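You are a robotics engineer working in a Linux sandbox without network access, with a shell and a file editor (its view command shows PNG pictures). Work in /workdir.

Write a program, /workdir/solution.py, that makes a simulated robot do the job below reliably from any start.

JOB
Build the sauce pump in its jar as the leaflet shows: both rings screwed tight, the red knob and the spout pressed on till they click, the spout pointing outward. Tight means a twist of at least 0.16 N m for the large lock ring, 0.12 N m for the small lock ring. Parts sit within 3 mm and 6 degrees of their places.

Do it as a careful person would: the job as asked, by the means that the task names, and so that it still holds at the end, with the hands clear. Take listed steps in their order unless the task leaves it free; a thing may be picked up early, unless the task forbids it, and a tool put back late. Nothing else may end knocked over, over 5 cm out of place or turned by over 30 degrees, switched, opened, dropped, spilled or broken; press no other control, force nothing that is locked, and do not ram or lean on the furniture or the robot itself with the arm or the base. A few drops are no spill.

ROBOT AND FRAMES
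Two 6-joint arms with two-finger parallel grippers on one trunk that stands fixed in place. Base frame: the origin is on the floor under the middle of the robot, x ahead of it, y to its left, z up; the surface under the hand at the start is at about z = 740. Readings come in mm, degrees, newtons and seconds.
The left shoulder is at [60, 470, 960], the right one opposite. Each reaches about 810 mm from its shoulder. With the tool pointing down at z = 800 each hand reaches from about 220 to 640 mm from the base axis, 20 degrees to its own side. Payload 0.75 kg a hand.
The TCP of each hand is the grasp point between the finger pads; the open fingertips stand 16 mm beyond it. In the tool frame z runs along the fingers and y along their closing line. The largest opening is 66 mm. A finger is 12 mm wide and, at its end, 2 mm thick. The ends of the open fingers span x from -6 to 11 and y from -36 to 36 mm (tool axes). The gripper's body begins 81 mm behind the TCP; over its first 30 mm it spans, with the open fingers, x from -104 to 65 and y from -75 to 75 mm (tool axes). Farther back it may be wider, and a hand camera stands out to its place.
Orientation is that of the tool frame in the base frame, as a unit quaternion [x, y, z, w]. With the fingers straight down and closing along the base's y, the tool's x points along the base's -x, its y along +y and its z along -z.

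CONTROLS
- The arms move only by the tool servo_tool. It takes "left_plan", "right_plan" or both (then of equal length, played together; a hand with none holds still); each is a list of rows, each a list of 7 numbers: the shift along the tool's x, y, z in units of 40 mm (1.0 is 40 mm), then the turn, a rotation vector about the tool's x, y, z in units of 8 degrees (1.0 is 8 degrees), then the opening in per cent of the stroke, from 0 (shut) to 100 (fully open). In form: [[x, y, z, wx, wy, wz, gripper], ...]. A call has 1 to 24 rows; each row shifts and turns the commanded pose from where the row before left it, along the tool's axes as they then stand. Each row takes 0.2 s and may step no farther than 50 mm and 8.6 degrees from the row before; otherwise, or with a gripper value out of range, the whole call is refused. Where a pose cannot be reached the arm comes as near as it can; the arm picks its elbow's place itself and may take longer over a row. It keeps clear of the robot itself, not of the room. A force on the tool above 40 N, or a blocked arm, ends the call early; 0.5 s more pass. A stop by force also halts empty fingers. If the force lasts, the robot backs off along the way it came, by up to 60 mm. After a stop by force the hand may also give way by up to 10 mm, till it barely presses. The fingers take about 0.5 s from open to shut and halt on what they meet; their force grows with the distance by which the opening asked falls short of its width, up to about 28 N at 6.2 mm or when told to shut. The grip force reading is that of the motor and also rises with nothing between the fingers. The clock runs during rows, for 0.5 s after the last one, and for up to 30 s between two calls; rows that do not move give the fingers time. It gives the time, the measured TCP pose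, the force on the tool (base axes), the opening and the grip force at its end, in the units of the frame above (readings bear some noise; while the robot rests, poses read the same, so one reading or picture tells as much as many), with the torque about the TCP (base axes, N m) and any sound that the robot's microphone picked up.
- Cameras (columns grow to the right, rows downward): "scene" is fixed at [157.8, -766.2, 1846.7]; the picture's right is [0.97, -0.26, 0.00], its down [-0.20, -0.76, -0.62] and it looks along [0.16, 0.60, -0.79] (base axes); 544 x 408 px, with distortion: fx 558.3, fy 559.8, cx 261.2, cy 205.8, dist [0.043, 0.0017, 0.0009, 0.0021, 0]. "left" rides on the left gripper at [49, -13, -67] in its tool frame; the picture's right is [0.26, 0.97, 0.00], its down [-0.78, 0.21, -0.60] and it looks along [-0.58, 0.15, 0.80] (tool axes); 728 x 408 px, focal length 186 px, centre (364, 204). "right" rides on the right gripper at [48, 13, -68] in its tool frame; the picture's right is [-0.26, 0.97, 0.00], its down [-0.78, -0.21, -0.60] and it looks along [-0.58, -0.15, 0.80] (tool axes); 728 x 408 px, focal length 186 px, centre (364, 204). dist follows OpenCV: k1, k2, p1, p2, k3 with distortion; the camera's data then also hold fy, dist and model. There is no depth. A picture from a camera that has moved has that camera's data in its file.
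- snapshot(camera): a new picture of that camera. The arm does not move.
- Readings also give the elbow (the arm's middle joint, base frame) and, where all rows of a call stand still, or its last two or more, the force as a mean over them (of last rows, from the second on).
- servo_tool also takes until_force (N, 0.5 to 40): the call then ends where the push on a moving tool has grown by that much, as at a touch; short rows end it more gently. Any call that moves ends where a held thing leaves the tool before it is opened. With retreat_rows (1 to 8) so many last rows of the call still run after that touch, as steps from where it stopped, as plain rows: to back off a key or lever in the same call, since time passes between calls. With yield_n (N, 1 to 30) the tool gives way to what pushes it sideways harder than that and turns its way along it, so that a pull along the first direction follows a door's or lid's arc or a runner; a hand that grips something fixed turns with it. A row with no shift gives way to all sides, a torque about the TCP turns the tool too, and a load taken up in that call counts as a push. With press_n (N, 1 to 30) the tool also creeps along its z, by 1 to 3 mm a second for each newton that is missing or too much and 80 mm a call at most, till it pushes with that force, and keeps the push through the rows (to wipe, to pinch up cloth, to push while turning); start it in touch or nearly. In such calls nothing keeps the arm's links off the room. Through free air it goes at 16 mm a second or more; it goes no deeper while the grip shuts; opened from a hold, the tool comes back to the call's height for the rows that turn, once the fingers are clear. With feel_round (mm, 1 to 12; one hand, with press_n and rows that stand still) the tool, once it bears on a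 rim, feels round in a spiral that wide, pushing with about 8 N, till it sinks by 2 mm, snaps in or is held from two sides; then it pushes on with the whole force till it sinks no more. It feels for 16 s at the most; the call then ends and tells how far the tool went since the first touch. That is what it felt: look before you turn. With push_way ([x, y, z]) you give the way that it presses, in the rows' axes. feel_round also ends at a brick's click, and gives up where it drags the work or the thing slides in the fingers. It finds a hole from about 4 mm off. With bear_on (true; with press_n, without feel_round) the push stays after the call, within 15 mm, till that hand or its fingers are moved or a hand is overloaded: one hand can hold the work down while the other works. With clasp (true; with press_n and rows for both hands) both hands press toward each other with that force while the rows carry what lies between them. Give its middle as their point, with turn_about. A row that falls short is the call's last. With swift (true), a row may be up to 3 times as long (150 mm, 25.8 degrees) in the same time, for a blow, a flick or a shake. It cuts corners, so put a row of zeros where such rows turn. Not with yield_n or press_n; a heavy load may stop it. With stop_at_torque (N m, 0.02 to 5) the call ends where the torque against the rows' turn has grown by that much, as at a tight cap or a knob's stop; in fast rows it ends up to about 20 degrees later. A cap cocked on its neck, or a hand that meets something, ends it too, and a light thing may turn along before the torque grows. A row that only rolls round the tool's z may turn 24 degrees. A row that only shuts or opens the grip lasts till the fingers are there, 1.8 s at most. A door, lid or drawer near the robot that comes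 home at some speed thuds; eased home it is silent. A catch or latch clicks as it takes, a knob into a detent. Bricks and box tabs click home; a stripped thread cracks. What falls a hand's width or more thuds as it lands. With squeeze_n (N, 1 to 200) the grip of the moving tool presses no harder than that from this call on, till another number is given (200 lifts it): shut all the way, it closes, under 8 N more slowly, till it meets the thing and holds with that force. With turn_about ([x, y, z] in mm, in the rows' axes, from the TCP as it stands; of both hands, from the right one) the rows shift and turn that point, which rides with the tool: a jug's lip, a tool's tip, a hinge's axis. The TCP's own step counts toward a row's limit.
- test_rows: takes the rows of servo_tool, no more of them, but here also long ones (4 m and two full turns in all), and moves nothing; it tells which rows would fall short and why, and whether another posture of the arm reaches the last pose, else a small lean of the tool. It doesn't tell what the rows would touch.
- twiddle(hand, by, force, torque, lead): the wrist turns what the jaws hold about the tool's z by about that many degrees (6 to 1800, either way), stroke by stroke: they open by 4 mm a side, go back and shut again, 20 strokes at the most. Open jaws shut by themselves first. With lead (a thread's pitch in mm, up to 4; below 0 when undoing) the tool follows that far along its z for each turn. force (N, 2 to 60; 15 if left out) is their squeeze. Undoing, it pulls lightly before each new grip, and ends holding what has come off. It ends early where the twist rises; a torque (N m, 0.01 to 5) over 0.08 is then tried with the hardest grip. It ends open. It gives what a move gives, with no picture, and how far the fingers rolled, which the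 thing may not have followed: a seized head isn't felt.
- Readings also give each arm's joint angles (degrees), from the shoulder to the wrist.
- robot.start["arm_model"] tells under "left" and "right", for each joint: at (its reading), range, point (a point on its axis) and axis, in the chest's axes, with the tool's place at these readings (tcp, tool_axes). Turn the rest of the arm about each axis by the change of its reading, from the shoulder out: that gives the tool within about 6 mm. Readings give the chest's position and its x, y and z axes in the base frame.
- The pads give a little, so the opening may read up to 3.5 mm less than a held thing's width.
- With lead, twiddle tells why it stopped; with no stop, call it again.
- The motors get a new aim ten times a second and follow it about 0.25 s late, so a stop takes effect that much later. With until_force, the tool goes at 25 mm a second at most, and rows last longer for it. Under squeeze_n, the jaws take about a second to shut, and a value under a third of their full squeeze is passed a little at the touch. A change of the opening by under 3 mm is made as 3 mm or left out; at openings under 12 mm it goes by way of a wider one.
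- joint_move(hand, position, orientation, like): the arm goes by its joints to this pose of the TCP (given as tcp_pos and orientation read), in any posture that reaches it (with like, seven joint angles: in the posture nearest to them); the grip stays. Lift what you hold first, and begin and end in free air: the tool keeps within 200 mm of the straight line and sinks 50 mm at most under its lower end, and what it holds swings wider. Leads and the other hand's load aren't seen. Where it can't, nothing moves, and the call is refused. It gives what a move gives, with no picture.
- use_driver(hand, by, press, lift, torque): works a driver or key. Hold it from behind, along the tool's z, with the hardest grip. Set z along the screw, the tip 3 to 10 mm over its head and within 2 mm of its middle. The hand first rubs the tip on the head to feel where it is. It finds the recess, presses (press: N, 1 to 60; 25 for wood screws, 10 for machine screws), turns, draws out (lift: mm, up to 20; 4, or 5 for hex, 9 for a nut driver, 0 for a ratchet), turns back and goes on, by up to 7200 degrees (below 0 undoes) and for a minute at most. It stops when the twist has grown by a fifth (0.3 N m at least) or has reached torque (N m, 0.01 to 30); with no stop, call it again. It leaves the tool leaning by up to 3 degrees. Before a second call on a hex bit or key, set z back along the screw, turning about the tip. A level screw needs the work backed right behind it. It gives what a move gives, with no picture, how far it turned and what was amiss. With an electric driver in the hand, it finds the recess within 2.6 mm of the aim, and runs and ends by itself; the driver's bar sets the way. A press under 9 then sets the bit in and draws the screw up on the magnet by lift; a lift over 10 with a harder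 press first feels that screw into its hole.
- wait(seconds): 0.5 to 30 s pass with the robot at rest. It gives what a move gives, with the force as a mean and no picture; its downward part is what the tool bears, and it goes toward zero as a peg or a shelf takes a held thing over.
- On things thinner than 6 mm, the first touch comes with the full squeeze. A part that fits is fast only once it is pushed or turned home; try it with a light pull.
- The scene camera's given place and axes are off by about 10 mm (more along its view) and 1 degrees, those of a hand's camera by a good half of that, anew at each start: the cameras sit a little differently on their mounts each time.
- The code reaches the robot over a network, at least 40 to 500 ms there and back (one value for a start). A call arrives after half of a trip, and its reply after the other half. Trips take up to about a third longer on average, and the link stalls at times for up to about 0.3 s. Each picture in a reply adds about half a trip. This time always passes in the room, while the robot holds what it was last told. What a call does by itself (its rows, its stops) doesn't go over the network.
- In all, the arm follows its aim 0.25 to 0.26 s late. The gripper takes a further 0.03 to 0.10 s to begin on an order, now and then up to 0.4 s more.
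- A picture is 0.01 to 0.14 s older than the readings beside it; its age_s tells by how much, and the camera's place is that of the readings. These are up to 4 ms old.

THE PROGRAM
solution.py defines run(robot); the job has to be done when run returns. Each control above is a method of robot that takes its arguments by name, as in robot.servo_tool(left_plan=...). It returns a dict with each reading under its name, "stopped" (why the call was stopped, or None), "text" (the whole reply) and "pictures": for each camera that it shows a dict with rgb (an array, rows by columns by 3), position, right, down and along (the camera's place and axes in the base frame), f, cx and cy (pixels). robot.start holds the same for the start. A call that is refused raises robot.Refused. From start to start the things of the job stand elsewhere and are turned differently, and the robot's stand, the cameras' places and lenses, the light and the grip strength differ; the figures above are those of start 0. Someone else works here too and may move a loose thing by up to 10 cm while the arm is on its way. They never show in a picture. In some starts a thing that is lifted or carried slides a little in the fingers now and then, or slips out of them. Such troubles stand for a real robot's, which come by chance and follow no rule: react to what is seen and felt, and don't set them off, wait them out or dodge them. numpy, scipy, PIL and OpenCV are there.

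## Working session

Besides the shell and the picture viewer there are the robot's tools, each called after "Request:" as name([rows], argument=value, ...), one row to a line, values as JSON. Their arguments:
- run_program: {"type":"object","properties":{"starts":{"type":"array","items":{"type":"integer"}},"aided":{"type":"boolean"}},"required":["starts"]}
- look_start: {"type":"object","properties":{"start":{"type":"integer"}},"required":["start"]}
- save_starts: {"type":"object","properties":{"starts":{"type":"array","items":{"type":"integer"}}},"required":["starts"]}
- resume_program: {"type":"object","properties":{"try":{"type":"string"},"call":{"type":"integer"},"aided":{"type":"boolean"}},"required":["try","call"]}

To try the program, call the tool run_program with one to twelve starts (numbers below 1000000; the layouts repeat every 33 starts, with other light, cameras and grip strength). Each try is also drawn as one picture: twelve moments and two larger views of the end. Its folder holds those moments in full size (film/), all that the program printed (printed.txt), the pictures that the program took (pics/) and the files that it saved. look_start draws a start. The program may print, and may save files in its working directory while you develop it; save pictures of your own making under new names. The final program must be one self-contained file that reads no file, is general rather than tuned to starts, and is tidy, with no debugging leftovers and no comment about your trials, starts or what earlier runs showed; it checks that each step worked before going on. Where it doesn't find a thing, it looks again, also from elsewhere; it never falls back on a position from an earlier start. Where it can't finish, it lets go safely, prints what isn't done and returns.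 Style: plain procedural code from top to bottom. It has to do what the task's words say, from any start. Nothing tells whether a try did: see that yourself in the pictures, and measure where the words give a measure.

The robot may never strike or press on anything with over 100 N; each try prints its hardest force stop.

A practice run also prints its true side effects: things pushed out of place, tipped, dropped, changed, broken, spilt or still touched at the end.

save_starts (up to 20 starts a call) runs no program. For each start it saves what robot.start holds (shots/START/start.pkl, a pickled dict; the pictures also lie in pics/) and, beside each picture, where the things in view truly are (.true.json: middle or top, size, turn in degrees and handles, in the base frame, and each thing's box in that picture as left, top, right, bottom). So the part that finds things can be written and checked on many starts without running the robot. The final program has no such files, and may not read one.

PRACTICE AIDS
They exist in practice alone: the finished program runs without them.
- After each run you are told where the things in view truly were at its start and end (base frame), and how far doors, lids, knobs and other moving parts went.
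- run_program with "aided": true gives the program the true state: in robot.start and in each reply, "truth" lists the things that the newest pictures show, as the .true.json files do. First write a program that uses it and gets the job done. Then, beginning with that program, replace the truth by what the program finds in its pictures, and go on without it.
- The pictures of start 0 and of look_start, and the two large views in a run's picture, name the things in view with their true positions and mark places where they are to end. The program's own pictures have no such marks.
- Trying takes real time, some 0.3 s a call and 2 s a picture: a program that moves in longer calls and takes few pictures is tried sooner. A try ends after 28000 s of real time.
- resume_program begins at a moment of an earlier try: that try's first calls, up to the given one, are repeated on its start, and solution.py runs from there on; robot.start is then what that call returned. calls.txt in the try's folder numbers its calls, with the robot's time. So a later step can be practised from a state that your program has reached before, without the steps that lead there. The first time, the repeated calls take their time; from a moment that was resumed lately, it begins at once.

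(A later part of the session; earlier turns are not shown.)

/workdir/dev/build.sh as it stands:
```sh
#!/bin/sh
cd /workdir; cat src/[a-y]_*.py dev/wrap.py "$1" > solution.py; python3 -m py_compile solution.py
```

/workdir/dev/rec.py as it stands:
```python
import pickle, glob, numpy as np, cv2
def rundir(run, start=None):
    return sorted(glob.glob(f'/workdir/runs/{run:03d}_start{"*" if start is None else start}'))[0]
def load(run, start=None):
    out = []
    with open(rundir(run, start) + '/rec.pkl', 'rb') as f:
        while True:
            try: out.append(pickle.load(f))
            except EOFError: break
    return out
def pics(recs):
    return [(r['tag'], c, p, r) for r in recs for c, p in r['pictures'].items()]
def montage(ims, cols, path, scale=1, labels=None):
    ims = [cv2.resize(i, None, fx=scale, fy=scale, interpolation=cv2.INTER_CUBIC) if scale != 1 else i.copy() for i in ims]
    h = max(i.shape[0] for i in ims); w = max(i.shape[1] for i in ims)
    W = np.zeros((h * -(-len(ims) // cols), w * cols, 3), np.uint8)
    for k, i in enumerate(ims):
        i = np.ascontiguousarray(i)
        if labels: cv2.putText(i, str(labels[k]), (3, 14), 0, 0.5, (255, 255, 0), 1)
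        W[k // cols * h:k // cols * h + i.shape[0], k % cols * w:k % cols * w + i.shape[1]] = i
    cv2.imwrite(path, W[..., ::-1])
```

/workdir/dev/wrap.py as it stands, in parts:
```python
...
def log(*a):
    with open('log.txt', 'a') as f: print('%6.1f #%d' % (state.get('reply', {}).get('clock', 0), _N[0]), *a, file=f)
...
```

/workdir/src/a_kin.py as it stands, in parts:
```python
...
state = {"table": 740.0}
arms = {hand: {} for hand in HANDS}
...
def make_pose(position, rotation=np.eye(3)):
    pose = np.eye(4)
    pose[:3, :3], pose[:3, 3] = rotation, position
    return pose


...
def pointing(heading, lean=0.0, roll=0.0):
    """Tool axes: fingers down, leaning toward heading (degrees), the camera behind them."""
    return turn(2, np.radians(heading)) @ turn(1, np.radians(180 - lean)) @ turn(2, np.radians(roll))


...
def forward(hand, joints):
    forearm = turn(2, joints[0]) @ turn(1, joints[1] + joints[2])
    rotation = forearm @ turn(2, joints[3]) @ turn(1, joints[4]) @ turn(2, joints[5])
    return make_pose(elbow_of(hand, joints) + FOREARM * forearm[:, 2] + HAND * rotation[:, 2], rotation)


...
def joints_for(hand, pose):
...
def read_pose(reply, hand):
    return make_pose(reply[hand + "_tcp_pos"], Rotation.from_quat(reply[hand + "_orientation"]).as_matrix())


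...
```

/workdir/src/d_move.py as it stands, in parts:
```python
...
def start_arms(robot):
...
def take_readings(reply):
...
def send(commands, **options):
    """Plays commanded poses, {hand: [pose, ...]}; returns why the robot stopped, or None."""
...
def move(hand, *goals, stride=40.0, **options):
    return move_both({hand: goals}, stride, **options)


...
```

```bash
cd /workdir; cat runs/008*/log.txt
```

```text
  31.2 #30 0.4908424908424908 1365 [[ 0.19 -0.04 -0.03 -1.29 -0.84 -1.85 -4.66  3.64  2.07  0.26 -0.27 -0.23]
 [ 0.8   0.04  0.05 -3.28  0.43  0.33 -0.4  -4.18 -2.34  0.21 -0.04 -0.02]]
  45.3 #37 right [0, 0, 0] [[3.6, 2.0, 1.5, 2.2, 1.0, 1.8], [0.6, 0.4, 0.3, 0.3, 0.2, 0.4]] [[0.25 1.81 0.86 0.1  0.48 0.35]]
  51.2 #43 right [2, 0, 0] [[0.9, 1.2, 1.3, 0.9, 1.9, 1.8], [0.4, 0.2, 0.3, 0.1, 0.4, 0.5]] [[0.1  1.82 0.9  0.1  0.51 0.54]]
  57.0 #49 right [2, -2, 0] [[1.8, 1.0, 2.1, 1.9, 1.8, 1.5], [0.2, 0.4, 0.2, 0.5, 0.4, 0.3]] [[0.29 1.7  0.9  0.14 0.1  0.51]]
  62.8 #55 right [0, -2, -10] [[1.1, 2.6, 1.1, 1.3, 1.9, 1.9], [0.1, 0.4, 0.3, 0.2, 0.1, 0.5]] [[0.22 1.6  0.1  0.1  0.1  0.1 ]]
  68.8 #61 right [0, 0, 30] [[6.3, 4.0, 1.7, 2.2, 1.0, 1.0], [0.9, 0.2, 0.1, 0.3, 0.3, 0.5]] [[0.32 1.76 0.65 0.2  0.49 0.33]]
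  74.6 #67 right [1, 0, 30] [[1.0, 1.1, 1.0, 1.5, 0.7, 1.4], [0.2, 0.4, 0.3, 0.1, 0.4, 0.4]] [[0.37 1.77 0.66 0.1  0.1  0.1 ]]
  81.6 #73 right [0, -250, 0] [[3.9, 4.6, 0.6, 1.4, 1.3, 1.4], [0.9, 0.6, 0.2, 0.5, 0.3, 0.1]] [[0.39 1.1  0.57 0.37 0.14 0.1 ]]
  87.5 #79 right [1, -251, -10] [[1.3, 0.7, 1.7, 0.8, 1.3, 2.3], [0.3, 0.4, 0.3, 0.3, 0.2, 0.5]] [[0.37 1.02 0.55 0.11 0.38 0.1 ]]
  91.2 #81 66 65.9
  92.7 #83 45 45.1
  94.2 #85 25 25.2
  95.6 #87 0 0.0
 107.5 #96 left [0, 0, 0] [[6.0, 3.4, 3.1, 1.7, 1.7, 0.6], [1.0, 0.8, 0.4, 0.2, 0.6, 0.6]] [[0.3  1.2  0.1  0.19 0.1  0.56]]
 113.3 #102 left [2, 0, 0] [[2.4, 1.8, 2.7, 2.4, 0.9, 0.6], [0.3, 0.4, 0.3, 0.5, 0.1, 0.1]] [[0.33 1.76 0.61 0.1  0.1  0.26]]
 119.1 #108 left [2, -2, 0] [[1.1, 2.5, 2.4, 3.2, 1.5, 1.3], [0.1, 0.1, 0.1, 0.3, 0.2, 0.3]] [[0.43 1.57 0.47 0.1  0.1  0.54]]
 125.2 #114 left [0, -2, -10] [[1.7, 3.7, 2.0, 2.2, 1.3, 4.0], [0.1, 0.5, 0.5, 0.1, 0.3, 0.9]] [[0.38 1.6  0.49 0.25 0.1  0.34]]
 131.2 #120 left [0, 0, 30] [[2.4, 3.7, 0.9, 0.5, 1.1, 0.8], [0.3, 0.5, 0.2, 0.1, 0.2, 0.2]] [[0.35 1.7  0.69 0.43 0.26 0.31]]
 137.1 #126 left [1, 0, 30] [[2.8, 2.7, 3.9, 4.4, 3.7, 1.0], [0.7, 0.7, 0.7, 0.6, 0.4, 0.3]] [[0.22 1.76 0.32 0.32 0.15 0.26]]
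 144.1 #132 left [0, 250, 0] [[5.5, 4.5, 2.4, 0.9, 0.7, 2.2], [1.5, 1.1, 0.6, 0.2, 0.2, 0.2]] [[0.23 1.46 0.32 0.2  0.35 0.1 ]]
 149.9 #138 left [1, 251, -10] [[1.2, 1.5, 2.0, 1.8, 1.8, 1.6], [0.3, 0.6, 0.3, 0.2, 0.2, 0.3]] [[0.37 1.44 0.89 0.24 0.36 0.3 ]]
 153.7 #140 66 65.9
 155.2 #142 45 45.1
 156.6 #144 25 25.2
 158.1 #146 0 0.0
 162.2 #149 real time 153
  44.4 #30 0.3684603886397608 1338 [[ 0.35  0.04  0.04  1.24  2.98 -1.26 -0.49 -0.32  0.88 -0.06 -0.03 -0.06]
 [ 0.5   0.01  0.01  0.05 -2.96  2.77 -4.43 -1.65 -2.79  0.17 -0.16  0.  ]]
  62.4 #37 right [0, 0, 0] [[4.2, 8.9, 2.1, 1.1, 0.9, 2.3], [0.8, 0.7, 0.4, 0.4, 0.2, 0.4]] [[0.18 1.63 0.77 0.32 0.45 0.1 ]]
  70.4 #43 right [2, 0, 0] [[1.9, 1.6, 1.3, 1.0, 1.3, 1.8], [0.3, 0.3, 0.5, 0.3, 0.4, 0.3]] [[0.39 1.75 1.17 0.18 0.87 0.12]]
  78.4 #49 right [2, -2, 0] [[2.1, 1.8, 3.5, 2.3, 1.2, 2.3], [0.4, 0.3, 0.6, 0.5, 0.2, 0.2]] [[0.47 1.8  1.29 0.43 0.56 0.23]]
  86.5 #55 right [0, -2, -10] [[5.6, 2.6, 4.8, 1.5, 2.4, 4.3], [0.8, 0.5, 0.5, 0.3, 0.3, 0.4]] [[0.2  1.64 0.48 0.41 0.53 0.23]]
  94.5 #61 right [0, 0, 30] [[2.2, 4.6, 3.4, 0.7, 1.6, 4.9], [0.2, 0.3, 0.6, 0.2, 0.3, 0.3]] [[0.22 1.61 0.1  0.1  0.1  0.37]]
 102.7 #67 right [1, 0, 30] [[5.5, 0.8, 1.9, 1.6, 1.6, 2.7], [0.6, 0.2, 0.1, 0.2, 0.2, 0.4]] [[0.47 1.62 0.91 0.13 0.55 0.54]]
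 112.1 #73 right [0, -250, 0] [[2.8, 2.6, 1.5, 1.6, 0.9, 1.8], [1.0, 0.7, 0.3, 0.2, 0.1, 0.1]] [[0.39 1.18 0.89 0.1  0.15 0.1 ]]
 120.0 #79 right [1, -251, -10] [[1.3, 0.5, 1.0, 3.9, 0.7, 0.5], [0.4, 0.3, 0.5, 0.3, 0.2, 0.1]] [[0.16 1.17 1.11 0.1  0.72 0.1 ]]
 124.3 #81 66 65.9
 126.4 #83 45 45.1
 128.8 #85 25 25.2
 131.1 #87 0 0.0
 143.8 #94 left [0, 0, 0] [[7.4, 8.4, 0.6, 0.3], [1.4, 0.6, 0.1, 0.2]] [[0.56 1.92 0.55 0.13 0.1  0.23]]
 151.8 #100 left [2, 0, 0] [[2.9, 0.9, 3.1, 1.6, 0.9, 1.7], [0.5, 0.5, 0.8, 0.4, 0.3, 0.4]] [[0.25 1.97 0.79 0.15 0.52 0.58]]
 159.9 #106 left [2, -2, 0] [[1.3, 1.1, 2.7, 2.1, 1.8, 1.7], [0.1, 0.6, 0.6, 0.1, 0.1, 0.2]] [[0.44 1.89 0.87 0.1  0.22 0.28]]
 168.1 #112 left [0, -2, -10] [[2.0, 1.2, 1.1, 0.6, 1.2, 3.9], [0.2, 0.1, 0.3, 0.2, 0.2, 0.4]] [[0.34 2.   0.34 0.1  0.18 0.1 ]]
 172.5 #115 left [0, 0, 30] [[2.8, 0.5, 0.1], [0.3, 0.2, 0.2]] [[0.54 1.83 0.46 0.15 0.14 0.26]]
 180.4 #121 left [1, 0, 30] [[2.1, 0.7, 1.0, 1.7, 1.4, 2.8], [0.1, 0.2, 0.3, 0.3, 0.4, 0.5]] [[0.14 2.   0.76 0.36 0.25 0.11]]
 189.6 #127 left [0, 250, 0] [[7.8, 4.7, 2.1, 2.2, 3.0, 2.0], [1.5, 0.7, 0.4, 0.3, 0.4, 0.3]] [[0.31 1.53 0.3  0.1  0.1  0.1 ]]
 197.8 #133 left [1, 251, -10] [[1.1, 1.3, 0.8, 2.6, 1.5, 0.7], [0.2, 0.3, 0.3, 0.5, 0.3, 0.2]] [[0.38 1.22 0.35 0.27 0.24 0.33]]
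 202.0 #135 66 65.9
 204.1 #137 45 45.1
 206.5 #139 25 25.2
 208.9 #141 0 0.0
 214.1 #144 real time 182
```

```bash
cd /workdir; cat > tmp/t.py <<'EOF'
exec(open('dev/offl.py').read())
R=load(8,0); h='right'; arms[h].update(R[1]['arms'][h])
prev=None
for i,r in enumerate(R[:-1]):
    if r['tag']=='fine' and 32<=r['n']<=56:
        c=np.degrees(joints_for(h,R[i+1]['arms'][h]['command'])); q=np.degrees(joints_for(h,read_pose(r,h)))
        if prev is not None: print(r['n'],len(r['call'][1]['right_plan']),' | '.join('%5.2f %5.2f %5.2f'%(a,b,d) for a,b,d in zip(c-prev[0],q-prev[1],c-q)))
        prev=c,q
EOF
python3 tmp/t.py
```

```text
33 2 -0.55 -0.30 -0.26 | -1.35 -0.02 -0.86 | -0.20 -0.24 -0.84 |  0.44  0.25  0.41 |  0.10  0.23  0.32 | -0.05  0.05 -0.13
34 2 -0.01 -0.02 -0.25 | -0.29 -0.01 -1.13 |  0.89 -0.05  0.10 |  0.19  0.25  0.35 | -0.64  0.02 -0.34 | -0.10 -0.04 -0.19
35 2 -0.00 -0.03 -0.22 | -0.27  0.03 -1.44 |  0.09 -0.52  0.71 | -0.07  0.02  0.27 | -0.16 -0.09 -0.41 | -0.06 -0.02 -0.23
36 2  0.29  0.01  0.05 | -0.25 -0.28 -1.41 |  0.61  0.82  0.50 | -0.31 -0.21  0.17 | -0.07 -0.24 -0.24 | -0.10 -0.24 -0.09
37 2  0.00  0.02  0.03 |  1.69 -0.12  0.40 | -1.14 -0.28 -0.36 |  0.31  0.25  0.23 |  0.83  0.34  0.25 |  0.88  0.53  0.26
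38 2 -0.43 -0.12 -0.29 |  0.45  0.52  0.33 | -0.46 -0.52 -0.29 | -0.22 -0.03  0.04 |  0.06  0.17  0.13 | -0.86 -0.11 -0.48
39 2 -0.06 -0.09 -0.25 | -1.88 -0.36 -1.19 |  0.92  0.42  0.21 | -0.09 -0.13  0.08 | -0.59 -0.23 -0.23 | -0.39 -0.60 -0.28
40 2  0.35 -0.03  0.12 |  1.81 -0.02  0.64 | -0.86  0.08 -0.73 |  0.04 -0.00  0.12 |  0.48 -0.07  0.32 |  0.95  0.48  0.20
41 2  0.06  0.03  0.16 |  0.31  0.56  0.39 | -0.43 -0.92 -0.24 |  0.00  0.07  0.05 |  0.19  0.46  0.05 | -0.75 -0.21 -0.34
42 2  0.03  0.24 -0.05 | -2.08 -0.27 -1.43 |  1.42  0.77  0.41 | -0.03 -0.28  0.31 | -0.82 -0.31 -0.46 | -0.06 -0.12 -0.28
43 2 -0.58 -0.55 -0.08 |  0.01 -0.08 -1.33 | -0.93 -0.03 -0.49 |  0.45  0.70  0.05 |  0.04 -0.07 -0.35 |  0.06 -0.03 -0.19
44 2  0.32  0.08  0.17 | -0.34 -0.26 -1.41 |  1.42  0.42  0.52 | -0.55 -0.57  0.08 | -0.23 -0.18 -0.40 | -0.03 -0.24  0.02
45 2  0.14  0.07  0.24 | -0.08 -0.20 -1.29 |  0.10  0.24  0.39 |  0.23  0.09  0.21 | -0.05 -0.12 -0.32 |  0.75  0.56  0.21
46 2  0.08  0.31  0.01 |  1.93  0.17  0.47 | -1.14 -0.31 -0.44 |  0.04 -0.00  0.25 |  0.58  0.12  0.13 | -0.54  0.07 -0.39
47 2 -0.48 -0.34 -0.13 | -1.82 -0.16 -1.19 |  1.01  0.37  0.20 |  0.00  0.17  0.08 | -0.05  0.27 -0.18 | -0.42 -0.72 -0.09
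48 2  0.24  0.02  0.10 |  1.76  0.18  0.39 | -0.83 -0.41 -0.22 | -0.27 -0.21  0.01 | -0.78 -0.48 -0.48 |  0.91  0.39  0.42
49 2  0.15  0.10  0.15 | -1.66  0.05 -1.31 |  0.64 -0.26  0.67 |  0.17  0.03  0.15 |  0.46  0.45 -0.47 | -0.09  0.26  0.07
50 2  0.17  0.16  0.15 | -0.13 -0.04 -1.40 |  2.41  2.06  1.02 |  0.04  0.08  0.11 | -2.32 -1.92 -0.87 | -0.69 -0.11 -0.51
51 2  0.01  0.08  0.08 | -0.09 -0.27 -1.23 |  0.35  1.13  0.24 | -0.04  0.07  0.01 | -0.29 -1.18  0.02 | -0.07 -0.24 -0.33
52 2 -0.36  0.00 -0.28 |  1.88  0.24  0.41 | -1.68 -1.07 -0.36 | -0.25 -0.35  0.11 |  1.28  1.35 -0.04 |  0.76  0.26  0.17
53 2 -0.13 -0.18 -0.23 | -1.70 -0.04 -1.25 |  0.90  0.44  0.09 |  0.34  0.36  0.10 | -0.56 -0.50 -0.10 | -0.08 -0.15  0.24
54 2  0.53  0.26  0.04 | -0.02 -0.07 -1.21 | -0.60 -0.35 -0.16 | -0.21 -0.14  0.03 |  0.04  0.21 -0.26 |  0.07  0.30  0.01
55 2 -0.42 -0.20 -0.17 |  1.71  0.10  0.39 |  0.45  0.35 -0.06 |  0.03 -0.12  0.18 | -0.17 -0.62  0.19 | -0.73 -0.69 -0.03
56 3  0.39  0.04  0.18 | -0.28  0.06  0.06 | -7.53 -6.89 -0.70 |  0.25  0.34  0.09 |  8.04  7.96  0.27 |  0.68  0.44  0.21
```

```bash
cd /workdir; cat > dev/e5.py <<'EOF'
def main(robot):
    start_arms(robot)
    h = 'right'
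    move('left', make_pose([300, 450, 950], pointing(0)))
    move(h, make_pose([360, -30, 930], pointing(40)))
    J = [0, 1, 3, 4, 5, 6]
    c0 = joints_for(h, arms[h]['command'])
    def show(tag, c):
        log(tag, 'c', np.degrees(c - c0), 'q', np.degrees(arms[h]['joints'] - c0), 'read', np.array(state['reply'][h + '_joint angles'])[J], arms[h]['force'])
    show('init', c0)
    for k in range(2): take_readings(robot.wait(seconds=1)); show('wait', c0)
    c = c0.copy()
    for j, steps in ((2, [.3] * 4 + [-.3] * 6 + [0, 1.5, 0, 0]), (1, [.4] * 3 + [-.4] * 7 + [0, 2.5, 0, 0]), (4, [.2] * 4 + [-.2] * 5), (0, [.1] * 4 + [-.1] * 6)):
        for d in steps:
            c[j] += np.radians(d)
            if d: send({h: [forward(h, c)]})
            else: take_readings(robot.wait(seconds=1))
            show('%d %4.1f' % (j, d), c)
EOF
dev/build.sh dev/e5.py
```

```text
(no output)
```

Request:
run_program(starts=[0])

```text
start 0: the program ran to its end; ended at 49 s after 51 calls; force stops 0; side effects: none; picture: runs/009_start0/film.png
truly, at the start (base frame, mm): pump jar middle [326.0, 63.0, 796.0], turned -179.0 degrees; pump body middle [553.0, 246.0, 806.0], turned -177.0 degrees; large valve ball middle [491.0, -47.0, 749.0], turned -145.0 degrees; small valve ball middle [345.0, -59.0, 747.0], turned 137.0 degrees; pump spring middle [559.0, 462.0, 762.0], turned -37.0 degrees; piston rod middle [482.0, 350.0, 798.0], turned 99.0 degrees; pump lid middle [322.0, 214.0, 751.0], turned -93.0 degrees; guide bush middle [326.0, 357.0, 751.0], turned -18.0 degrees; portion collar middle [317.0, -120.0, 745.0], turned -129.0 degrees; portion collar middle [259.0, -238.0, 745.0], turned 151.0 degrees; large lock ring middle [582.0, -180.0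, 754.0], turned -37.0 degrees; small lock ring middle [380.0, -142.0, 747.0], turned -59.0 degrees; plunger knob middle [594.0, -111.0, 751.0], turned 93.0 degrees; pump spout middle [529.0, -1.0, 751.0], turned 6.0 degrees; drying block middle [505.0, -170.0, 750.0], turned -90.0 degrees; wooden grip middle [430.0, 460.0, 780.0], turned 90.0 degrees
truly, at the end (base frame, mm): pump jar middle [326.0, 63.0, 796.0], turned -179.0 degrees; pump body middle [553.0, 246.0, 806.0], turned -177.0 degrees; large valve ball middle [491.0, -47.0, 749.0], turned -145.0 degrees; small valve ball middle [345.0, -59.0, 747.0], turned 137.0 degrees; pump spring middle [559.0, 462.0, 762.0], turned -37.0 degrees; piston rod middle [482.0, 350.0, 798.0], turned 99.0 degrees; pump lid middle [322.0, 214.0, 751.0], turned -93.0 degrees; guide bush middle [326.0, 357.0, 751.0], turned -18.0 degrees; portion collar middle [317.0, -120.0, 745.0], turned -129.0 degrees; portion collar middle [259.0, -238.0, 745.0], turned 151.0 degrees; large lock ring middle [582.0, -180.0, 754.0], turned -37.0 degrees; small lock ring middle [380.0, -142.0, 747.0], turned -59.0 degrees; plunger knob middle [594.0, -111.0, 751.0], turned 93.0 degrees; pump spout middle [529.0, -1.0, 751.0], turned 6.0 degrees; end knob middle [340.0, 480.0, 750.0], turned 90.0 degrees; wooden grip middle [430.0, 460.0, 780.0], turned 90.0 degrees
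```

```bash
cd /workdir; cut -c8- runs/009*/log.txt | sed 's/ c \[.*\] q/ q/; s/  */ /g'
```

```text
#2 init q [-0.36 -0.38 0.38 0.09 0.41 0.19] read [55.5 38.8 56.6 -0.2 84.9 15.7] [-3. -5.4 -0.2]
#3 wait q [-0.36 -0.44 0.48 0.11 0.22 0.19] read [55.5 38.8 56.5 -0.2 84.9 15.7] [-2.4 -4.7 -0.2]
#4 wait q [-0.37 -0.37 0.35 0.11 0.27 0.19] read [55.5 38.9 56.5 -0.2 84.9 15.7] [-3.3 -3.4 0.2]
#5 2 0.3 q [-0.35 -0.24 0.28 0.02 0.27 0.07] read [55.5 39. 56.4 -0.2 84.8 15.6] [-0.8 -2.3 0.7]
#6 2 0.3 q [-0.23 -0.26 0.78 -0.17 -0.07 0.21] read [55.6 39. 56.9 -0.4 84.5 15.6] [-1.8 -4.5 -0.6]
#7 2 0.3 q [-0.18 -0.1 0.7 -0.13 0.11 0.14] read [55.6 39. 57. -0.4 84.6 15.6] [0.7 1.9 1.2]
#8 2 0.3 q [-0.2 -0.07 0.75 -0.09 0.27 0.12] read [55.6 39.1 57. -0.4 84.8 15.6] [-0.8 -1.4 0. ]
#9 2 -0.3 q [-0.1 -0.02 0.73 -0.18 0.32 0.23] read [55.7 39.1 57. -0.4 84.8 15.7] [-3.1 -4.9 -0.9]
#10 2 -0.3 q [-0.12 -0.07 0.56 -0.13 0.22 0.21] read [55.7 39.1 56.7 -0.4 84.8 15.7] [1. 0.2 1.5]
#11 2 -0.3 q [-0.12 -0.05 0.02 -0.14 0.32 0.2 ] read [55.7 39.3 56. -0.4 85. 15.7] [-4.1 -5.8 -1.1]
#12 2 -0.3 q [-0.13 0.05 -0.18 -0.11 0.26 0.19] read [55.7 39.3 56. -0.4 84.9 15.7] [ 0.6 -1. -0.1]
#13 2 -0.3 q [-0.12 0.05 -0.31 -0.09 0.23 0.2 ] read [55.7 39.3 55.8 -0.4 84.9 15.7] [-3.7 -4.1 -1.1]
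#14 2 -0.3 q [-0.09 0.08 -0.79 -0.2 0.34 0.24] read [55.7 39.3 55.4 -0.4 84.9 15.7] [-3.1 -5.3 -1.7]
#15 2 0.0 q [-0.08 0.12 -0.89 -0.2 0.4 0.25] read [55.7 39.3 55.4 -0.4 84.9 15.7] [-3.3 -5. -1.7]
#16 2 1.5 q [-0.1 0.15 -0.04 -0.1 0.44 0.23] read [55.7 39.3 56.2 -0.4 84.9 15.7] [1.8 1.4 1. ]
#17 2 0.0 q [-0.05 0.15 0.05 -0.19 0.41 0.28] read [55.7 39.3 56.3 -0.4 84.9 15.7] [1.4 2.4 1.3]
#18 2 0.0 q [-0.05 0.13 0.2 -0.19 0.28 0.28] read [55.7 39.3 56.3 -0.4 84.9 15.7] [0.8 2. 2.3]
#19 1 0.4 q [-0.09 0.43 0.21 -0.08 0.32 0.23] read [55.7 39.6 56.4 -0.4 84.9 15.7] [-2.9 -5.1 0.3]
#20 1 0.4 q [-0.1 0.85 0.12 -0.07 0.41 0.22] read [55.7 40. 56.3 -0.3 84.9 15.7] [-1.1 -2.5 0.7]
#21 1 0.4 q [-0.07 1.16 0.17 -0.03 0.29 0.25] read [55.7 40.3 56.3 -0.3 84.9 15.7] [-1.4 -1.7 0.3]
#22 1 -0.4 q [-0.08 1.18 0.16 -0.03 0.29 0.24] read [55.7 40.4 56.3 -0.3 84.9 15.7] [0.3 1.5 0.5]
#23 1 -0.4 q [-0.07 1.24 0.12 -0.05 0.42 0.25] read [55.7 40.4 56.4 -0.3 84.9 15.7] [2.6 3.7 1.2]
#24 1 -0.4 q [-0.12 1.08 0.42 -0.08 0.45 0.2 ] read [55.7 40.3 56.4 -0.4 85.2 15.7] [ 0.6 0.6 -1.1]
#25 1 -0.4 q [-0.07 1.17 0.21 -0.31 0.44 0.28] read [55.7 40.3 56.4 -0.5 85. 15.8] [5.4 7.4 0.3]
#26 1 -0.4 q [-0.07 1.05 0.13 -0.24 0.74 0.27] read [55.8 40.3 56.3 -0.5 85.4 15.8] [ 3.5 2.9 -1.3]
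#27 1 -0.4 q [-0.12 0.62 0.2 -0.14 0.46 0.21] read [55.8 39.9 56.3 -0.5 85.1 15.8] [ 1.2 2.3 -1.9]
#28 1 -0.4 q [-0.09 -0.02 0.05 -0.19 0.58 0.24] read [55.8 39.1 56.4 -0.5 85. 15.8] [5.9 7.7 1.1]
#29 1 0.0 q [-0.09 -0.08 0.14 -0.19 0.55 0.23] read [55.8 39. 56.5 -0.5 85. 15.8] [4.2 6.9 0.5]
#30 1 2.5 q [-0.03 0.75 0.38 -0.32 0.28 0.31] read [55.8 40. 56.5 -0.5 84.9 15.8] [-3. -4.1 -0.3]
#31 1 0.0 q [-0.05 0.88 0.27 -0.26 0.36 0.29] read [55.8 40.1 56.5 -0.5 84.9 15.8] [-2.7 -3. 0.5]
#32 1 0.0 q [-0.05 0.88 0.29 -0.26 0.34 0.29] read [55.8 40.1 56.5 -0.5 84.9 15.8] [-2.4 -3.1 0.2]
#33 4 0.2 q [-0.05 0.91 0.26 -0.26 0.34 0.29] read [55.8 40.1 56.5 -0.5 84.9 15.8] [0.6 1.1 1.4]
#34 4 0.2 q [-0.08 1.01 0.35 -0.17 0.65 0.21] read [55.8 40.3 56.4 -0.5 85.3 15.8] [-1. -0.6 -0.1]
#35 4 0.2 q [-0.08 1. 0.39 -0.17 0.63 0.22] read [55.8 40.3 56.4 -0.5 85.3 15.8] [ 0. -0.3 0.1]
#36 4 0.2 q [-0.06 1.21 0.21 -0.12 1.26 0.22] read [55.8 40.3 56.5 -0.4 85.7 15.8] [-1.1 -2.6 -1.1]
#37 4 -0.2 q [-0.06 1.17 0.29 -0.12 1.22 0.23] read [55.8 40.3 56.5 -0.4 85.7 15.8] [ 0.6 -0.1 0.8]
#38 4 -0.2 q [-0.08 1.13 0.55 -0.09 0.84 0.21] read [55.8 40.3 56.8 -0.4 85.4 15.8] [0.1 0.7 0.3]
#39 4 -0.2 q [-0.04 1.14 0.4 -0.16 0.89 0.25] read [55.8 40.3 56.6 -0.4 85.4 15.8] [-2.9 -5.3 -1.5]
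#40 4 -0.2 q [-0.04 1.19 0.28 -0.16 0.95 0.25] read [55.8 40.3 56.6 -0.4 85.4 15.8] [-1.6 -1.2 0.7]
#41 4 -0.2 q [-0.05 1.15 0.21 -0.13 0.9 0.23] read [55.8 40.3 56.4 -0.4 85.3 15.8] [-2.4 -3.8 0.1]
#42 0 0.1 q [-0.06 1.16 0.36 -0.13 0.17 -0.09] read [55.8 40.3 56.5 -0.4 84.7 15.5] [2.7 3.8 1.3]
#43 0 0.1 q [-0.06 1.17 0.37 -0.13 0.15 -0.09] read [55.8 40.3 56.5 -0.4 84.7 15.5] [ 0. -1. 0.8]
#44 0 0.1 q [ 0.07 1.18 0.31 -0.12 0.2 -0.11] read [55.9 40.3 56.6 -0.4 84.7 15.5] [-2.4 -2.8 -0.4]
#45 0 0.1 q [ 0.09 1.17 0.32 -0.12 0.2 -0.09] read [56. 40.3 56.5 -0.4 84.7 15.5] [0.6 0.5 0.4]
#46 0 -0.1 q [ 0.09 1.18 0.34 -0.12 0.18 -0.09] read [56. 40.3 56.5 -0.4 84.7 15.5] [-0.7 -0.8 -0.3]
#47 0 -0.1 q [ 0.09 1.18 0.34 -0.12 0.18 -0.09] read [56. 40.4 56.5 -0.4 84.7 15.5] [-1.1 -1.1 0.3]
#48 0 -0.1 q [ 0.09 1.18 0.34 -0.12 0.18 -0.09] read [56. 40.4 56.5 -0.4 84.7 15.5] [1. 1.7 0.6]
#49 0 -0.1 q [ 0.09 1.18 0.35 -0.12 0.16 -0.09] read [56. 40.4 56.5 -0.4 84.7 15.5] [0.3 0.8 1.2]
#50 0 -0.1 q [ 0.05 1.25 0.23 -0.15 0.38 0.13] read [55.9 40.4 56.6 -0.5 84.8 15.6] [-3.6 -4.4 -1.2]
#51 0 -0.1 q [ 0.02 1.27 0.19 -0.15 0.39 0.09] read [55.9 40.4 56.5 -0.5 84.8 15.6] [-2.3 -3.2 -0.8]
#51 real time 33
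```

```bash
cd /workdir && ls -la . src dev runs && wc -l src/*.py dev/*.py
```

```text
.:
total 64
drwxr-xr-x 10 agent agent  4096 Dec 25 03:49 .
drwxr-xr-x 22 root  root   4096 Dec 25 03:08 ..
drwxr-xr-x  2 agent agent  4096 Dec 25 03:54 __pycache__
drwxr-xr-x  2 agent agent  4096 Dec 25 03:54 dev
drwxr-xr-x  2 agent agent  4096 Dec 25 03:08 pics
drwxr-xr-x 11 agent agent  4096 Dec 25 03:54 runs
drwxr-xr-x 35 agent agent  4096 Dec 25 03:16 shots
-rw-r--r--  1 agent agent 19482 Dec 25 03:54 solution.py
drwxr-xr-x  2 agent agent  4096 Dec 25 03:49 src
drwxr-xr-x  3 agent agent  4096 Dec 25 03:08 start0
drwxr-xr-x  2 agent agent  4096 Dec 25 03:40 tmp

dev:
total 68
drwxr-xr-x  2 agent agent 4096 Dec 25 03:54 .
drwxr-xr-x 10 agent agent 4096 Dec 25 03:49 ..
-rw-r--r--  1 agent agent 5134 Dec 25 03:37 ba.py
-rwxr-xr-x  1 agent agent  108 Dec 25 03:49 build.sh
-rw-r--r--  1 agent agent 1355 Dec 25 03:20 e1.py
-rw-r--r--  1 agent agent 1658 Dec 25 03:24 e2.py
-rw-r--r--  1 agent agent 1203 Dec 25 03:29 e3.py
-rw-r--r--  1 agent agent 1115 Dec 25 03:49 e4.py
-rw-r--r--  1 agent agent  898 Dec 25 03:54 e5.py
-rw-r--r--  1 agent agent 2401 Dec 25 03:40 fitkin.py
-rw-r--r--  1 agent agent  357 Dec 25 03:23 layouts.py
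-rw-r--r--  1 agent agent 2432 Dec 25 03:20 lib0.py
-rw-r--r--  1 agent agent 1417 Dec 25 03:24 lib1.py
-rw-r--r--  1 agent agent 2267 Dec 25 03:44 offl.py
-rw-r--r--  1 agent agent 1076 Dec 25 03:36 rec.py
-rw-r--r--  1 agent agent 1489 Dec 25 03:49 wrap.py

runs:
total 44
drwxr-xr-x 11 agent agent 4096 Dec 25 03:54 .
drwxr-xr-x 10 agent agent 4096 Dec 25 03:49 ..
drwxr-xr-x  3 agent agent 4096 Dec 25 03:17 003_start4
drwxr-xr-x  4 agent agent 4096 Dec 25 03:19 004_start26
drwxr-xr-x  4 agent agent 4096 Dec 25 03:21 005_start26
drwxr-xr-x  4 agent agent 4096 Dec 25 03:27 006_start26
drwxr-xr-x  4 agent agent 4096 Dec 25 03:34 007_start0
drwxr-xr-x  4 agent agent 4096 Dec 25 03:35 007_start26
drwxr-xr-x  4 agent agent 4096 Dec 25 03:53 008_start0
drwxr-xr-x  4 agent agent 4096 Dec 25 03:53 008_start26
drwxr-xr-x  4 agent agent 4096 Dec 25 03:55 009_start0

src:
total 32
drwxr-xr-x  2 agent agent 4096 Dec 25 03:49 .
drwxr-xr-x 10 agent agent 4096 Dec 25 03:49 ..
-rw-r--r--  1 agent agent 5074 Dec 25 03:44 a_kin.py
-rw-r--r--  1 agent agent  596 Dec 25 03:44 b_cam.py
-rw-r--r--  1 agent agent 3623 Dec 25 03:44 c_calib.py
-rw-r--r--  1 agent agent 7802 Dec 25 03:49 d_move.py
  141 src/a_kin.py
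   18 src/b_cam.py
   66 src/c_calib.py
  175 src/d_move.py
   69 dev/ba.py
   25 dev/e1.py
   30 dev/e2.py
   22 dev/e3.py
   22 dev/e4.py
   18 dev/e5.py
   37 dev/fitkin.py
   12 dev/layouts.py
   46 dev/lib0.py
   32 dev/lib1.py
   35 dev/offl.py
   21 dev/rec.py
   28 dev/wrap.py
  797 total
```

```bash
cd /workdir && cat src/a_kin.py src/b_cam.py src/c_calib.py
```

```text
"""Builds the sauce pump in its jar, step by step as the leaflet shows.

Lengths are in mm. A pose is a 4 x 4 matrix in the base frame. "True" poses are
the readings corrected by the joint offsets that the hand cameras reveal.
"""
import cv2
import numpy as np
from scipy import ndimage
from scipy.spatial.transform import Rotation

HANDS = ("left", "right")
UPPER_ARM, ELBOW_OFFSET, FOREARM, HAND = np.hypot(300, 60), np.arctan2(60, 300), 300.0, 200.0
JOINT_LOW = np.radians([-170, -100, 6, -170, 12, -170])
JOINT_HIGH = np.radians([170, 68, 172, 170, 123, 170])
STROKE = 66.0
UP = np.array([0.0, 0.0, 1.0])

state = {"table": 740.0}
arms = {hand: {} for hand in HANDS}


# ---------------------------------------------------------------- geometry

def turn(axis, angle):
    i, j = [(1, 2), (2, 0), (0, 1)][axis]
    matrix = np.eye(3)
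    matrix[i, i] = matrix[j, j] = np.cos(angle)
    matrix[j, i] = np.sin(angle)
    matrix[i, j] = -matrix[j, i]
    return matrix


def make_pose(position, rotation=np.eye(3)):
    pose = np.eye(4)
    pose[:3, :3], pose[:3, 3] = rotation, position
    return pose


def upright(x, y, z, yaw=0.0):
    return make_pose([x, y, z], turn(2, yaw))


def inverse(pose):
    return make_pose(-pose[:3, :3].T @ pose[:3, 3], pose[:3, :3].T)


def shifted(pose, shift):
    return make_pose(pose[:3, 3] + shift, pose[:3, :3])


def small_pose(values):
    return make_pose(values[:3], cv2.Rodrigues(np.array(values[3:6], float))[0])


def apply(pose, points):
    return np.asarray(points) @ pose[:3, :3].T + pose[:3, 3]


def unit(vectors):
    return vectors / np.maximum(np.linalg.norm(vectors, axis=-1, keepdims=True), 1e-9)


def wrap(angle):
    return (angle + np.pi) % (2 * np.pi) - np.pi


def yaw_of(pose):
    return np.arctan2(pose[1, 0], pose[0, 0])


def tilt_of(pose):
    return np.degrees(np.arccos(np.clip(pose[2, 2], -1, 1)))


def pointing(heading, lean=0.0, roll=0.0):
    """Tool axes: fingers down, leaning toward heading (degrees), the camera behind them."""
    return turn(2, np.radians(heading)) @ turn(1, np.radians(180 - lean)) @ turn(2, np.radians(roll))


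def robust_fit(residuals, values, spread, scales, prior=None):
    """Gauss-Newton with Cauchy weights of the given scales and a Gaussian prior."""
    values, spread = np.array(values, float), np.asarray(spread, float)
    prior = values.copy() if prior is None else prior
    for scale in scales:
        miss = residuals(values)
        slopes = np.array([(residuals(values + step) - miss) / 1e-4 for step in np.diag(spread * 1e-4)]).T
        weights = 1 / (scale ** 2 + miss ** 2)
        normal = slopes.T @ (slopes * weights[:, None]) + np.eye(len(values))
        values -= spread * np.linalg.solve(normal, slopes.T @ (miss * weights) + (values - prior) / spread)
    return values, spread * np.sqrt(np.diag(np.linalg.inv(normal)))


# ---------------------------------------------------------------- the arms

def forward(hand, joints):
    forearm = turn(2, joints[0]) @ turn(1, joints[1] + joints[2])
    rotation = forearm @ turn(2, joints[3]) @ turn(1, joints[4]) @ turn(2, joints[5])
    return make_pose(elbow_of(hand, joints) + FOREARM * forearm[:, 2] + HAND * rotation[:, 2], rotation)


def elbow_of(hand, joints):
    slope = joints[1] + ELBOW_OFFSET
    way = [np.sin(slope) * np.cos(joints[0]), np.sin(slope) * np.sin(joints[0]), np.cos(slope)]
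    return arms[hand]["shoulder"] + UPPER_ARM * np.array(way)


def joints_for(hand, pose):
    wrist = pose[:3, 3] - HAND * pose[:3, 2] - arms[hand]["shoulder"]
    span = min(np.linalg.norm(wrist), UPPER_ARM + FOREARM)
    waist = np.arctan2(wrist[1], wrist[0])
    rise = np.arccos(np.clip((UPPER_ARM ** 2 + span ** 2 - FOREARM ** 2) / (2 * UPPER_ARM * span), -1, 1))
    bend = np.arccos(np.clip((span ** 2 - UPPER_ARM ** 2 - FOREARM ** 2) / (2 * UPPER_ARM * FOREARM), -1, 1))
    shoulder = np.arctan2(np.hypot(*wrist[:2]), wrist[2]) - rise - ELBOW_OFFSET
    elbow = bend + ELBOW_OFFSET
    rest = (turn(2, waist) @ turn(1, shoulder + elbow)).T @ pose[:3, :3]
    return np.array([waist, shoulder, elbow, np.arctan2(rest[1, 2], rest[0, 2]),
                     np.arccos(np.clip(rest[2, 2], -1, 1)), np.arctan2(rest[2, 1], -rest[2, 0])])


def reach_margin(hand, pose):
    """Degrees to the nearest joint limit or to the stretched elbow; below 0 out of reach."""
    joints = joints_for(hand, pose)
    stretch = joints[2] - ELBOW_OFFSET - np.radians(11)
    joints = joints - arms[hand]["offsets"]
    return np.degrees(min(stretch, (joints - JOINT_LOW).min(), (JOINT_HIGH - joints).min()))


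def read_pose(reply, hand):
    return make_pose(reply[hand + "_tcp_pos"], Rotation.from_quat(reply[hand + "_orientation"]).as_matrix())


def true_pose(hand, joints=None):
    joints = arms[hand]["joints"] if joints is None else joints
    return forward(hand, joints + arms[hand]["offsets"])


def camera_pose(picture):
    axes = np.column_stack([picture["right"], picture["down"], picture["along"]])
    return make_pose(picture["position"], Rotation.from_matrix(axes).as_matrix())


# ---------------------------------------------------------------- pictures

def place_view(view):
    view["tool"] = true_pose(view["hand"], view["joints"])
    view["pose"] = view["tool"] @ arms[view["hand"]]["mount"]
    return view


def pixel_rays(view, pixels):
    flat = (np.asarray(pixels, float) - view["centre"]) / view["f"]
    return unit(np.concatenate([flat, np.ones_like(flat[..., :1])], -1))


def project(view, points):
    local = (points - view["pose"][:3, 3]) @ view["pose"][:3, :3]
    return local[..., :2] / np.maximum(local[..., 2:], 1e-3) * view["f"] + view["centre"]


# ---------------------------------------------------------------- calibration

def find_features(view, mask):
    grey = cv2.cvtColor(view["rgb"], cv2.COLOR_RGB2GRAY)
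    points, words = cv2.SIFT_create(1200, contrastThreshold=0.02).detectAndCompute(grey, mask)
    if words is None:
        return np.zeros((0, 3)), np.zeros((0, 128), np.float32)
    pixels = np.array([point.pt for point in points]) - 0.25
    return pixel_rays(view, pixels), np.sqrt(words / words.sum(1, keepdims=True))


def plane_miss(first, second, baseline):
    """How far two rays are from meeting, as an angle."""
    across_first, across_second = np.cross(baseline, first), np.cross(baseline, second)
    size = np.sqrt((across_first ** 2).sum(-1) + (across_second ** 2).sum(-1))
    return (across_first * second).sum(-1) / np.maximum(size, 1e-9)


def match_features(views, features, slack):
    pairs = []
    for i in range(len(views)):
        for j in range(i):
            (rays_i, words_i), (rays_j, words_j) = features[i], features[j]
            pose_i, pose_j = views[i]["pose"], views[j]["pose"]
            if min(len(rays_i), len(rays_j)) < 10 or np.linalg.norm(pose_i[:3, 3] - pose_j[:3, 3]) > 450:
                continue
            likeness = words_i @ words_j.T
            rows, best = np.arange(len(rays_i)), likeness.argmax(1)
            top, mutual = likeness[rows, best], likeness.argmax(0)[best] == rows
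            likeness[rows, best] = 0
            miss = plane_miss(rays_i @ pose_i[:3, :3].T, rays_j[best] @ pose_j[:3, :3].T, pose_j[:3, 3] - pose_i[:3, 3])
            good = np.flatnonzero(mutual & (1 - top < 0.55 * (1 - likeness.max(1))) & (abs(miss) < slack))
            if len(good) >= 8:
                pairs += [(i, j, *rays_i[k], *rays_j[best[k]]) for k in good[:: 1 + len(good) // 120]]
    return np.array(pairs).reshape(-1, 8)


def calibrate(views):
    """Finds joint offsets and camera mounts with which the rays of matched features meet."""
    masks = {}
    for hand in HANDS:
        brightness = np.array([view["rgb"].max(2) for view in views if view["hand"] == hand])
        masks[hand] = cv2.erode((np.percentile(brightness, 85, axis=0) > 85).astype(np.uint8), np.ones((9, 9)))
    pairs = match_features(views, [find_features(view, masks[view["hand"]]) for view in views], 0.2)
    first, second = pairs[:, 0].astype(int), pairs[:, 1].astype(int)

    def rays(values):
        for hand, own in zip(HANDS, values.reshape(2, -1)):
            arms[hand]["offsets"] = own[:6]
            arms[hand]["mount"] = arms[hand]["given mount"] @ small_pose(own[6:])
        poses = np.array([place_view(view)["pose"] for view in views])
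        return (np.einsum("nij,nj->ni", poses[first, :3, :3], pairs[:, 2:5]),
                np.einsum("nij,nj->ni", poses[second, :3, :3], pairs[:, 5:8]),
                poses[second, :3, 3] - poses[first, :3, 3])

    spread = np.tile(np.r_[np.radians([1, 0.2, 0.2, 2.5, 2.5, 2.5]), 5, 5, 5, np.radians([0.4] * 3)], 2)
    scales = np.r_[np.geomspace(0.06, 0.002, 14), [0.002] * 4]
    values, _ = robust_fit(lambda v: plane_miss(*rays(v)), np.zeros(24), spread / 8, scales)
    ray_first, ray_second, baseline = rays(values)
    good = abs(plane_miss(ray_first, ray_second, baseline)) < 0.003
    normal = np.cross(ray_first, ray_second)
    depth = (np.cross(baseline, ray_second) * normal).sum(1) / np.maximum((normal ** 2).sum(1), 1e-9)
    points = np.array([view["pose"][:3, 3] for view in views])[first] + ray_first * depth[:, None]
    return values, good.mean(), len(good), points[good & (np.linalg.norm(normal, axis=1) > 0.15) & (depth > 50)]
```

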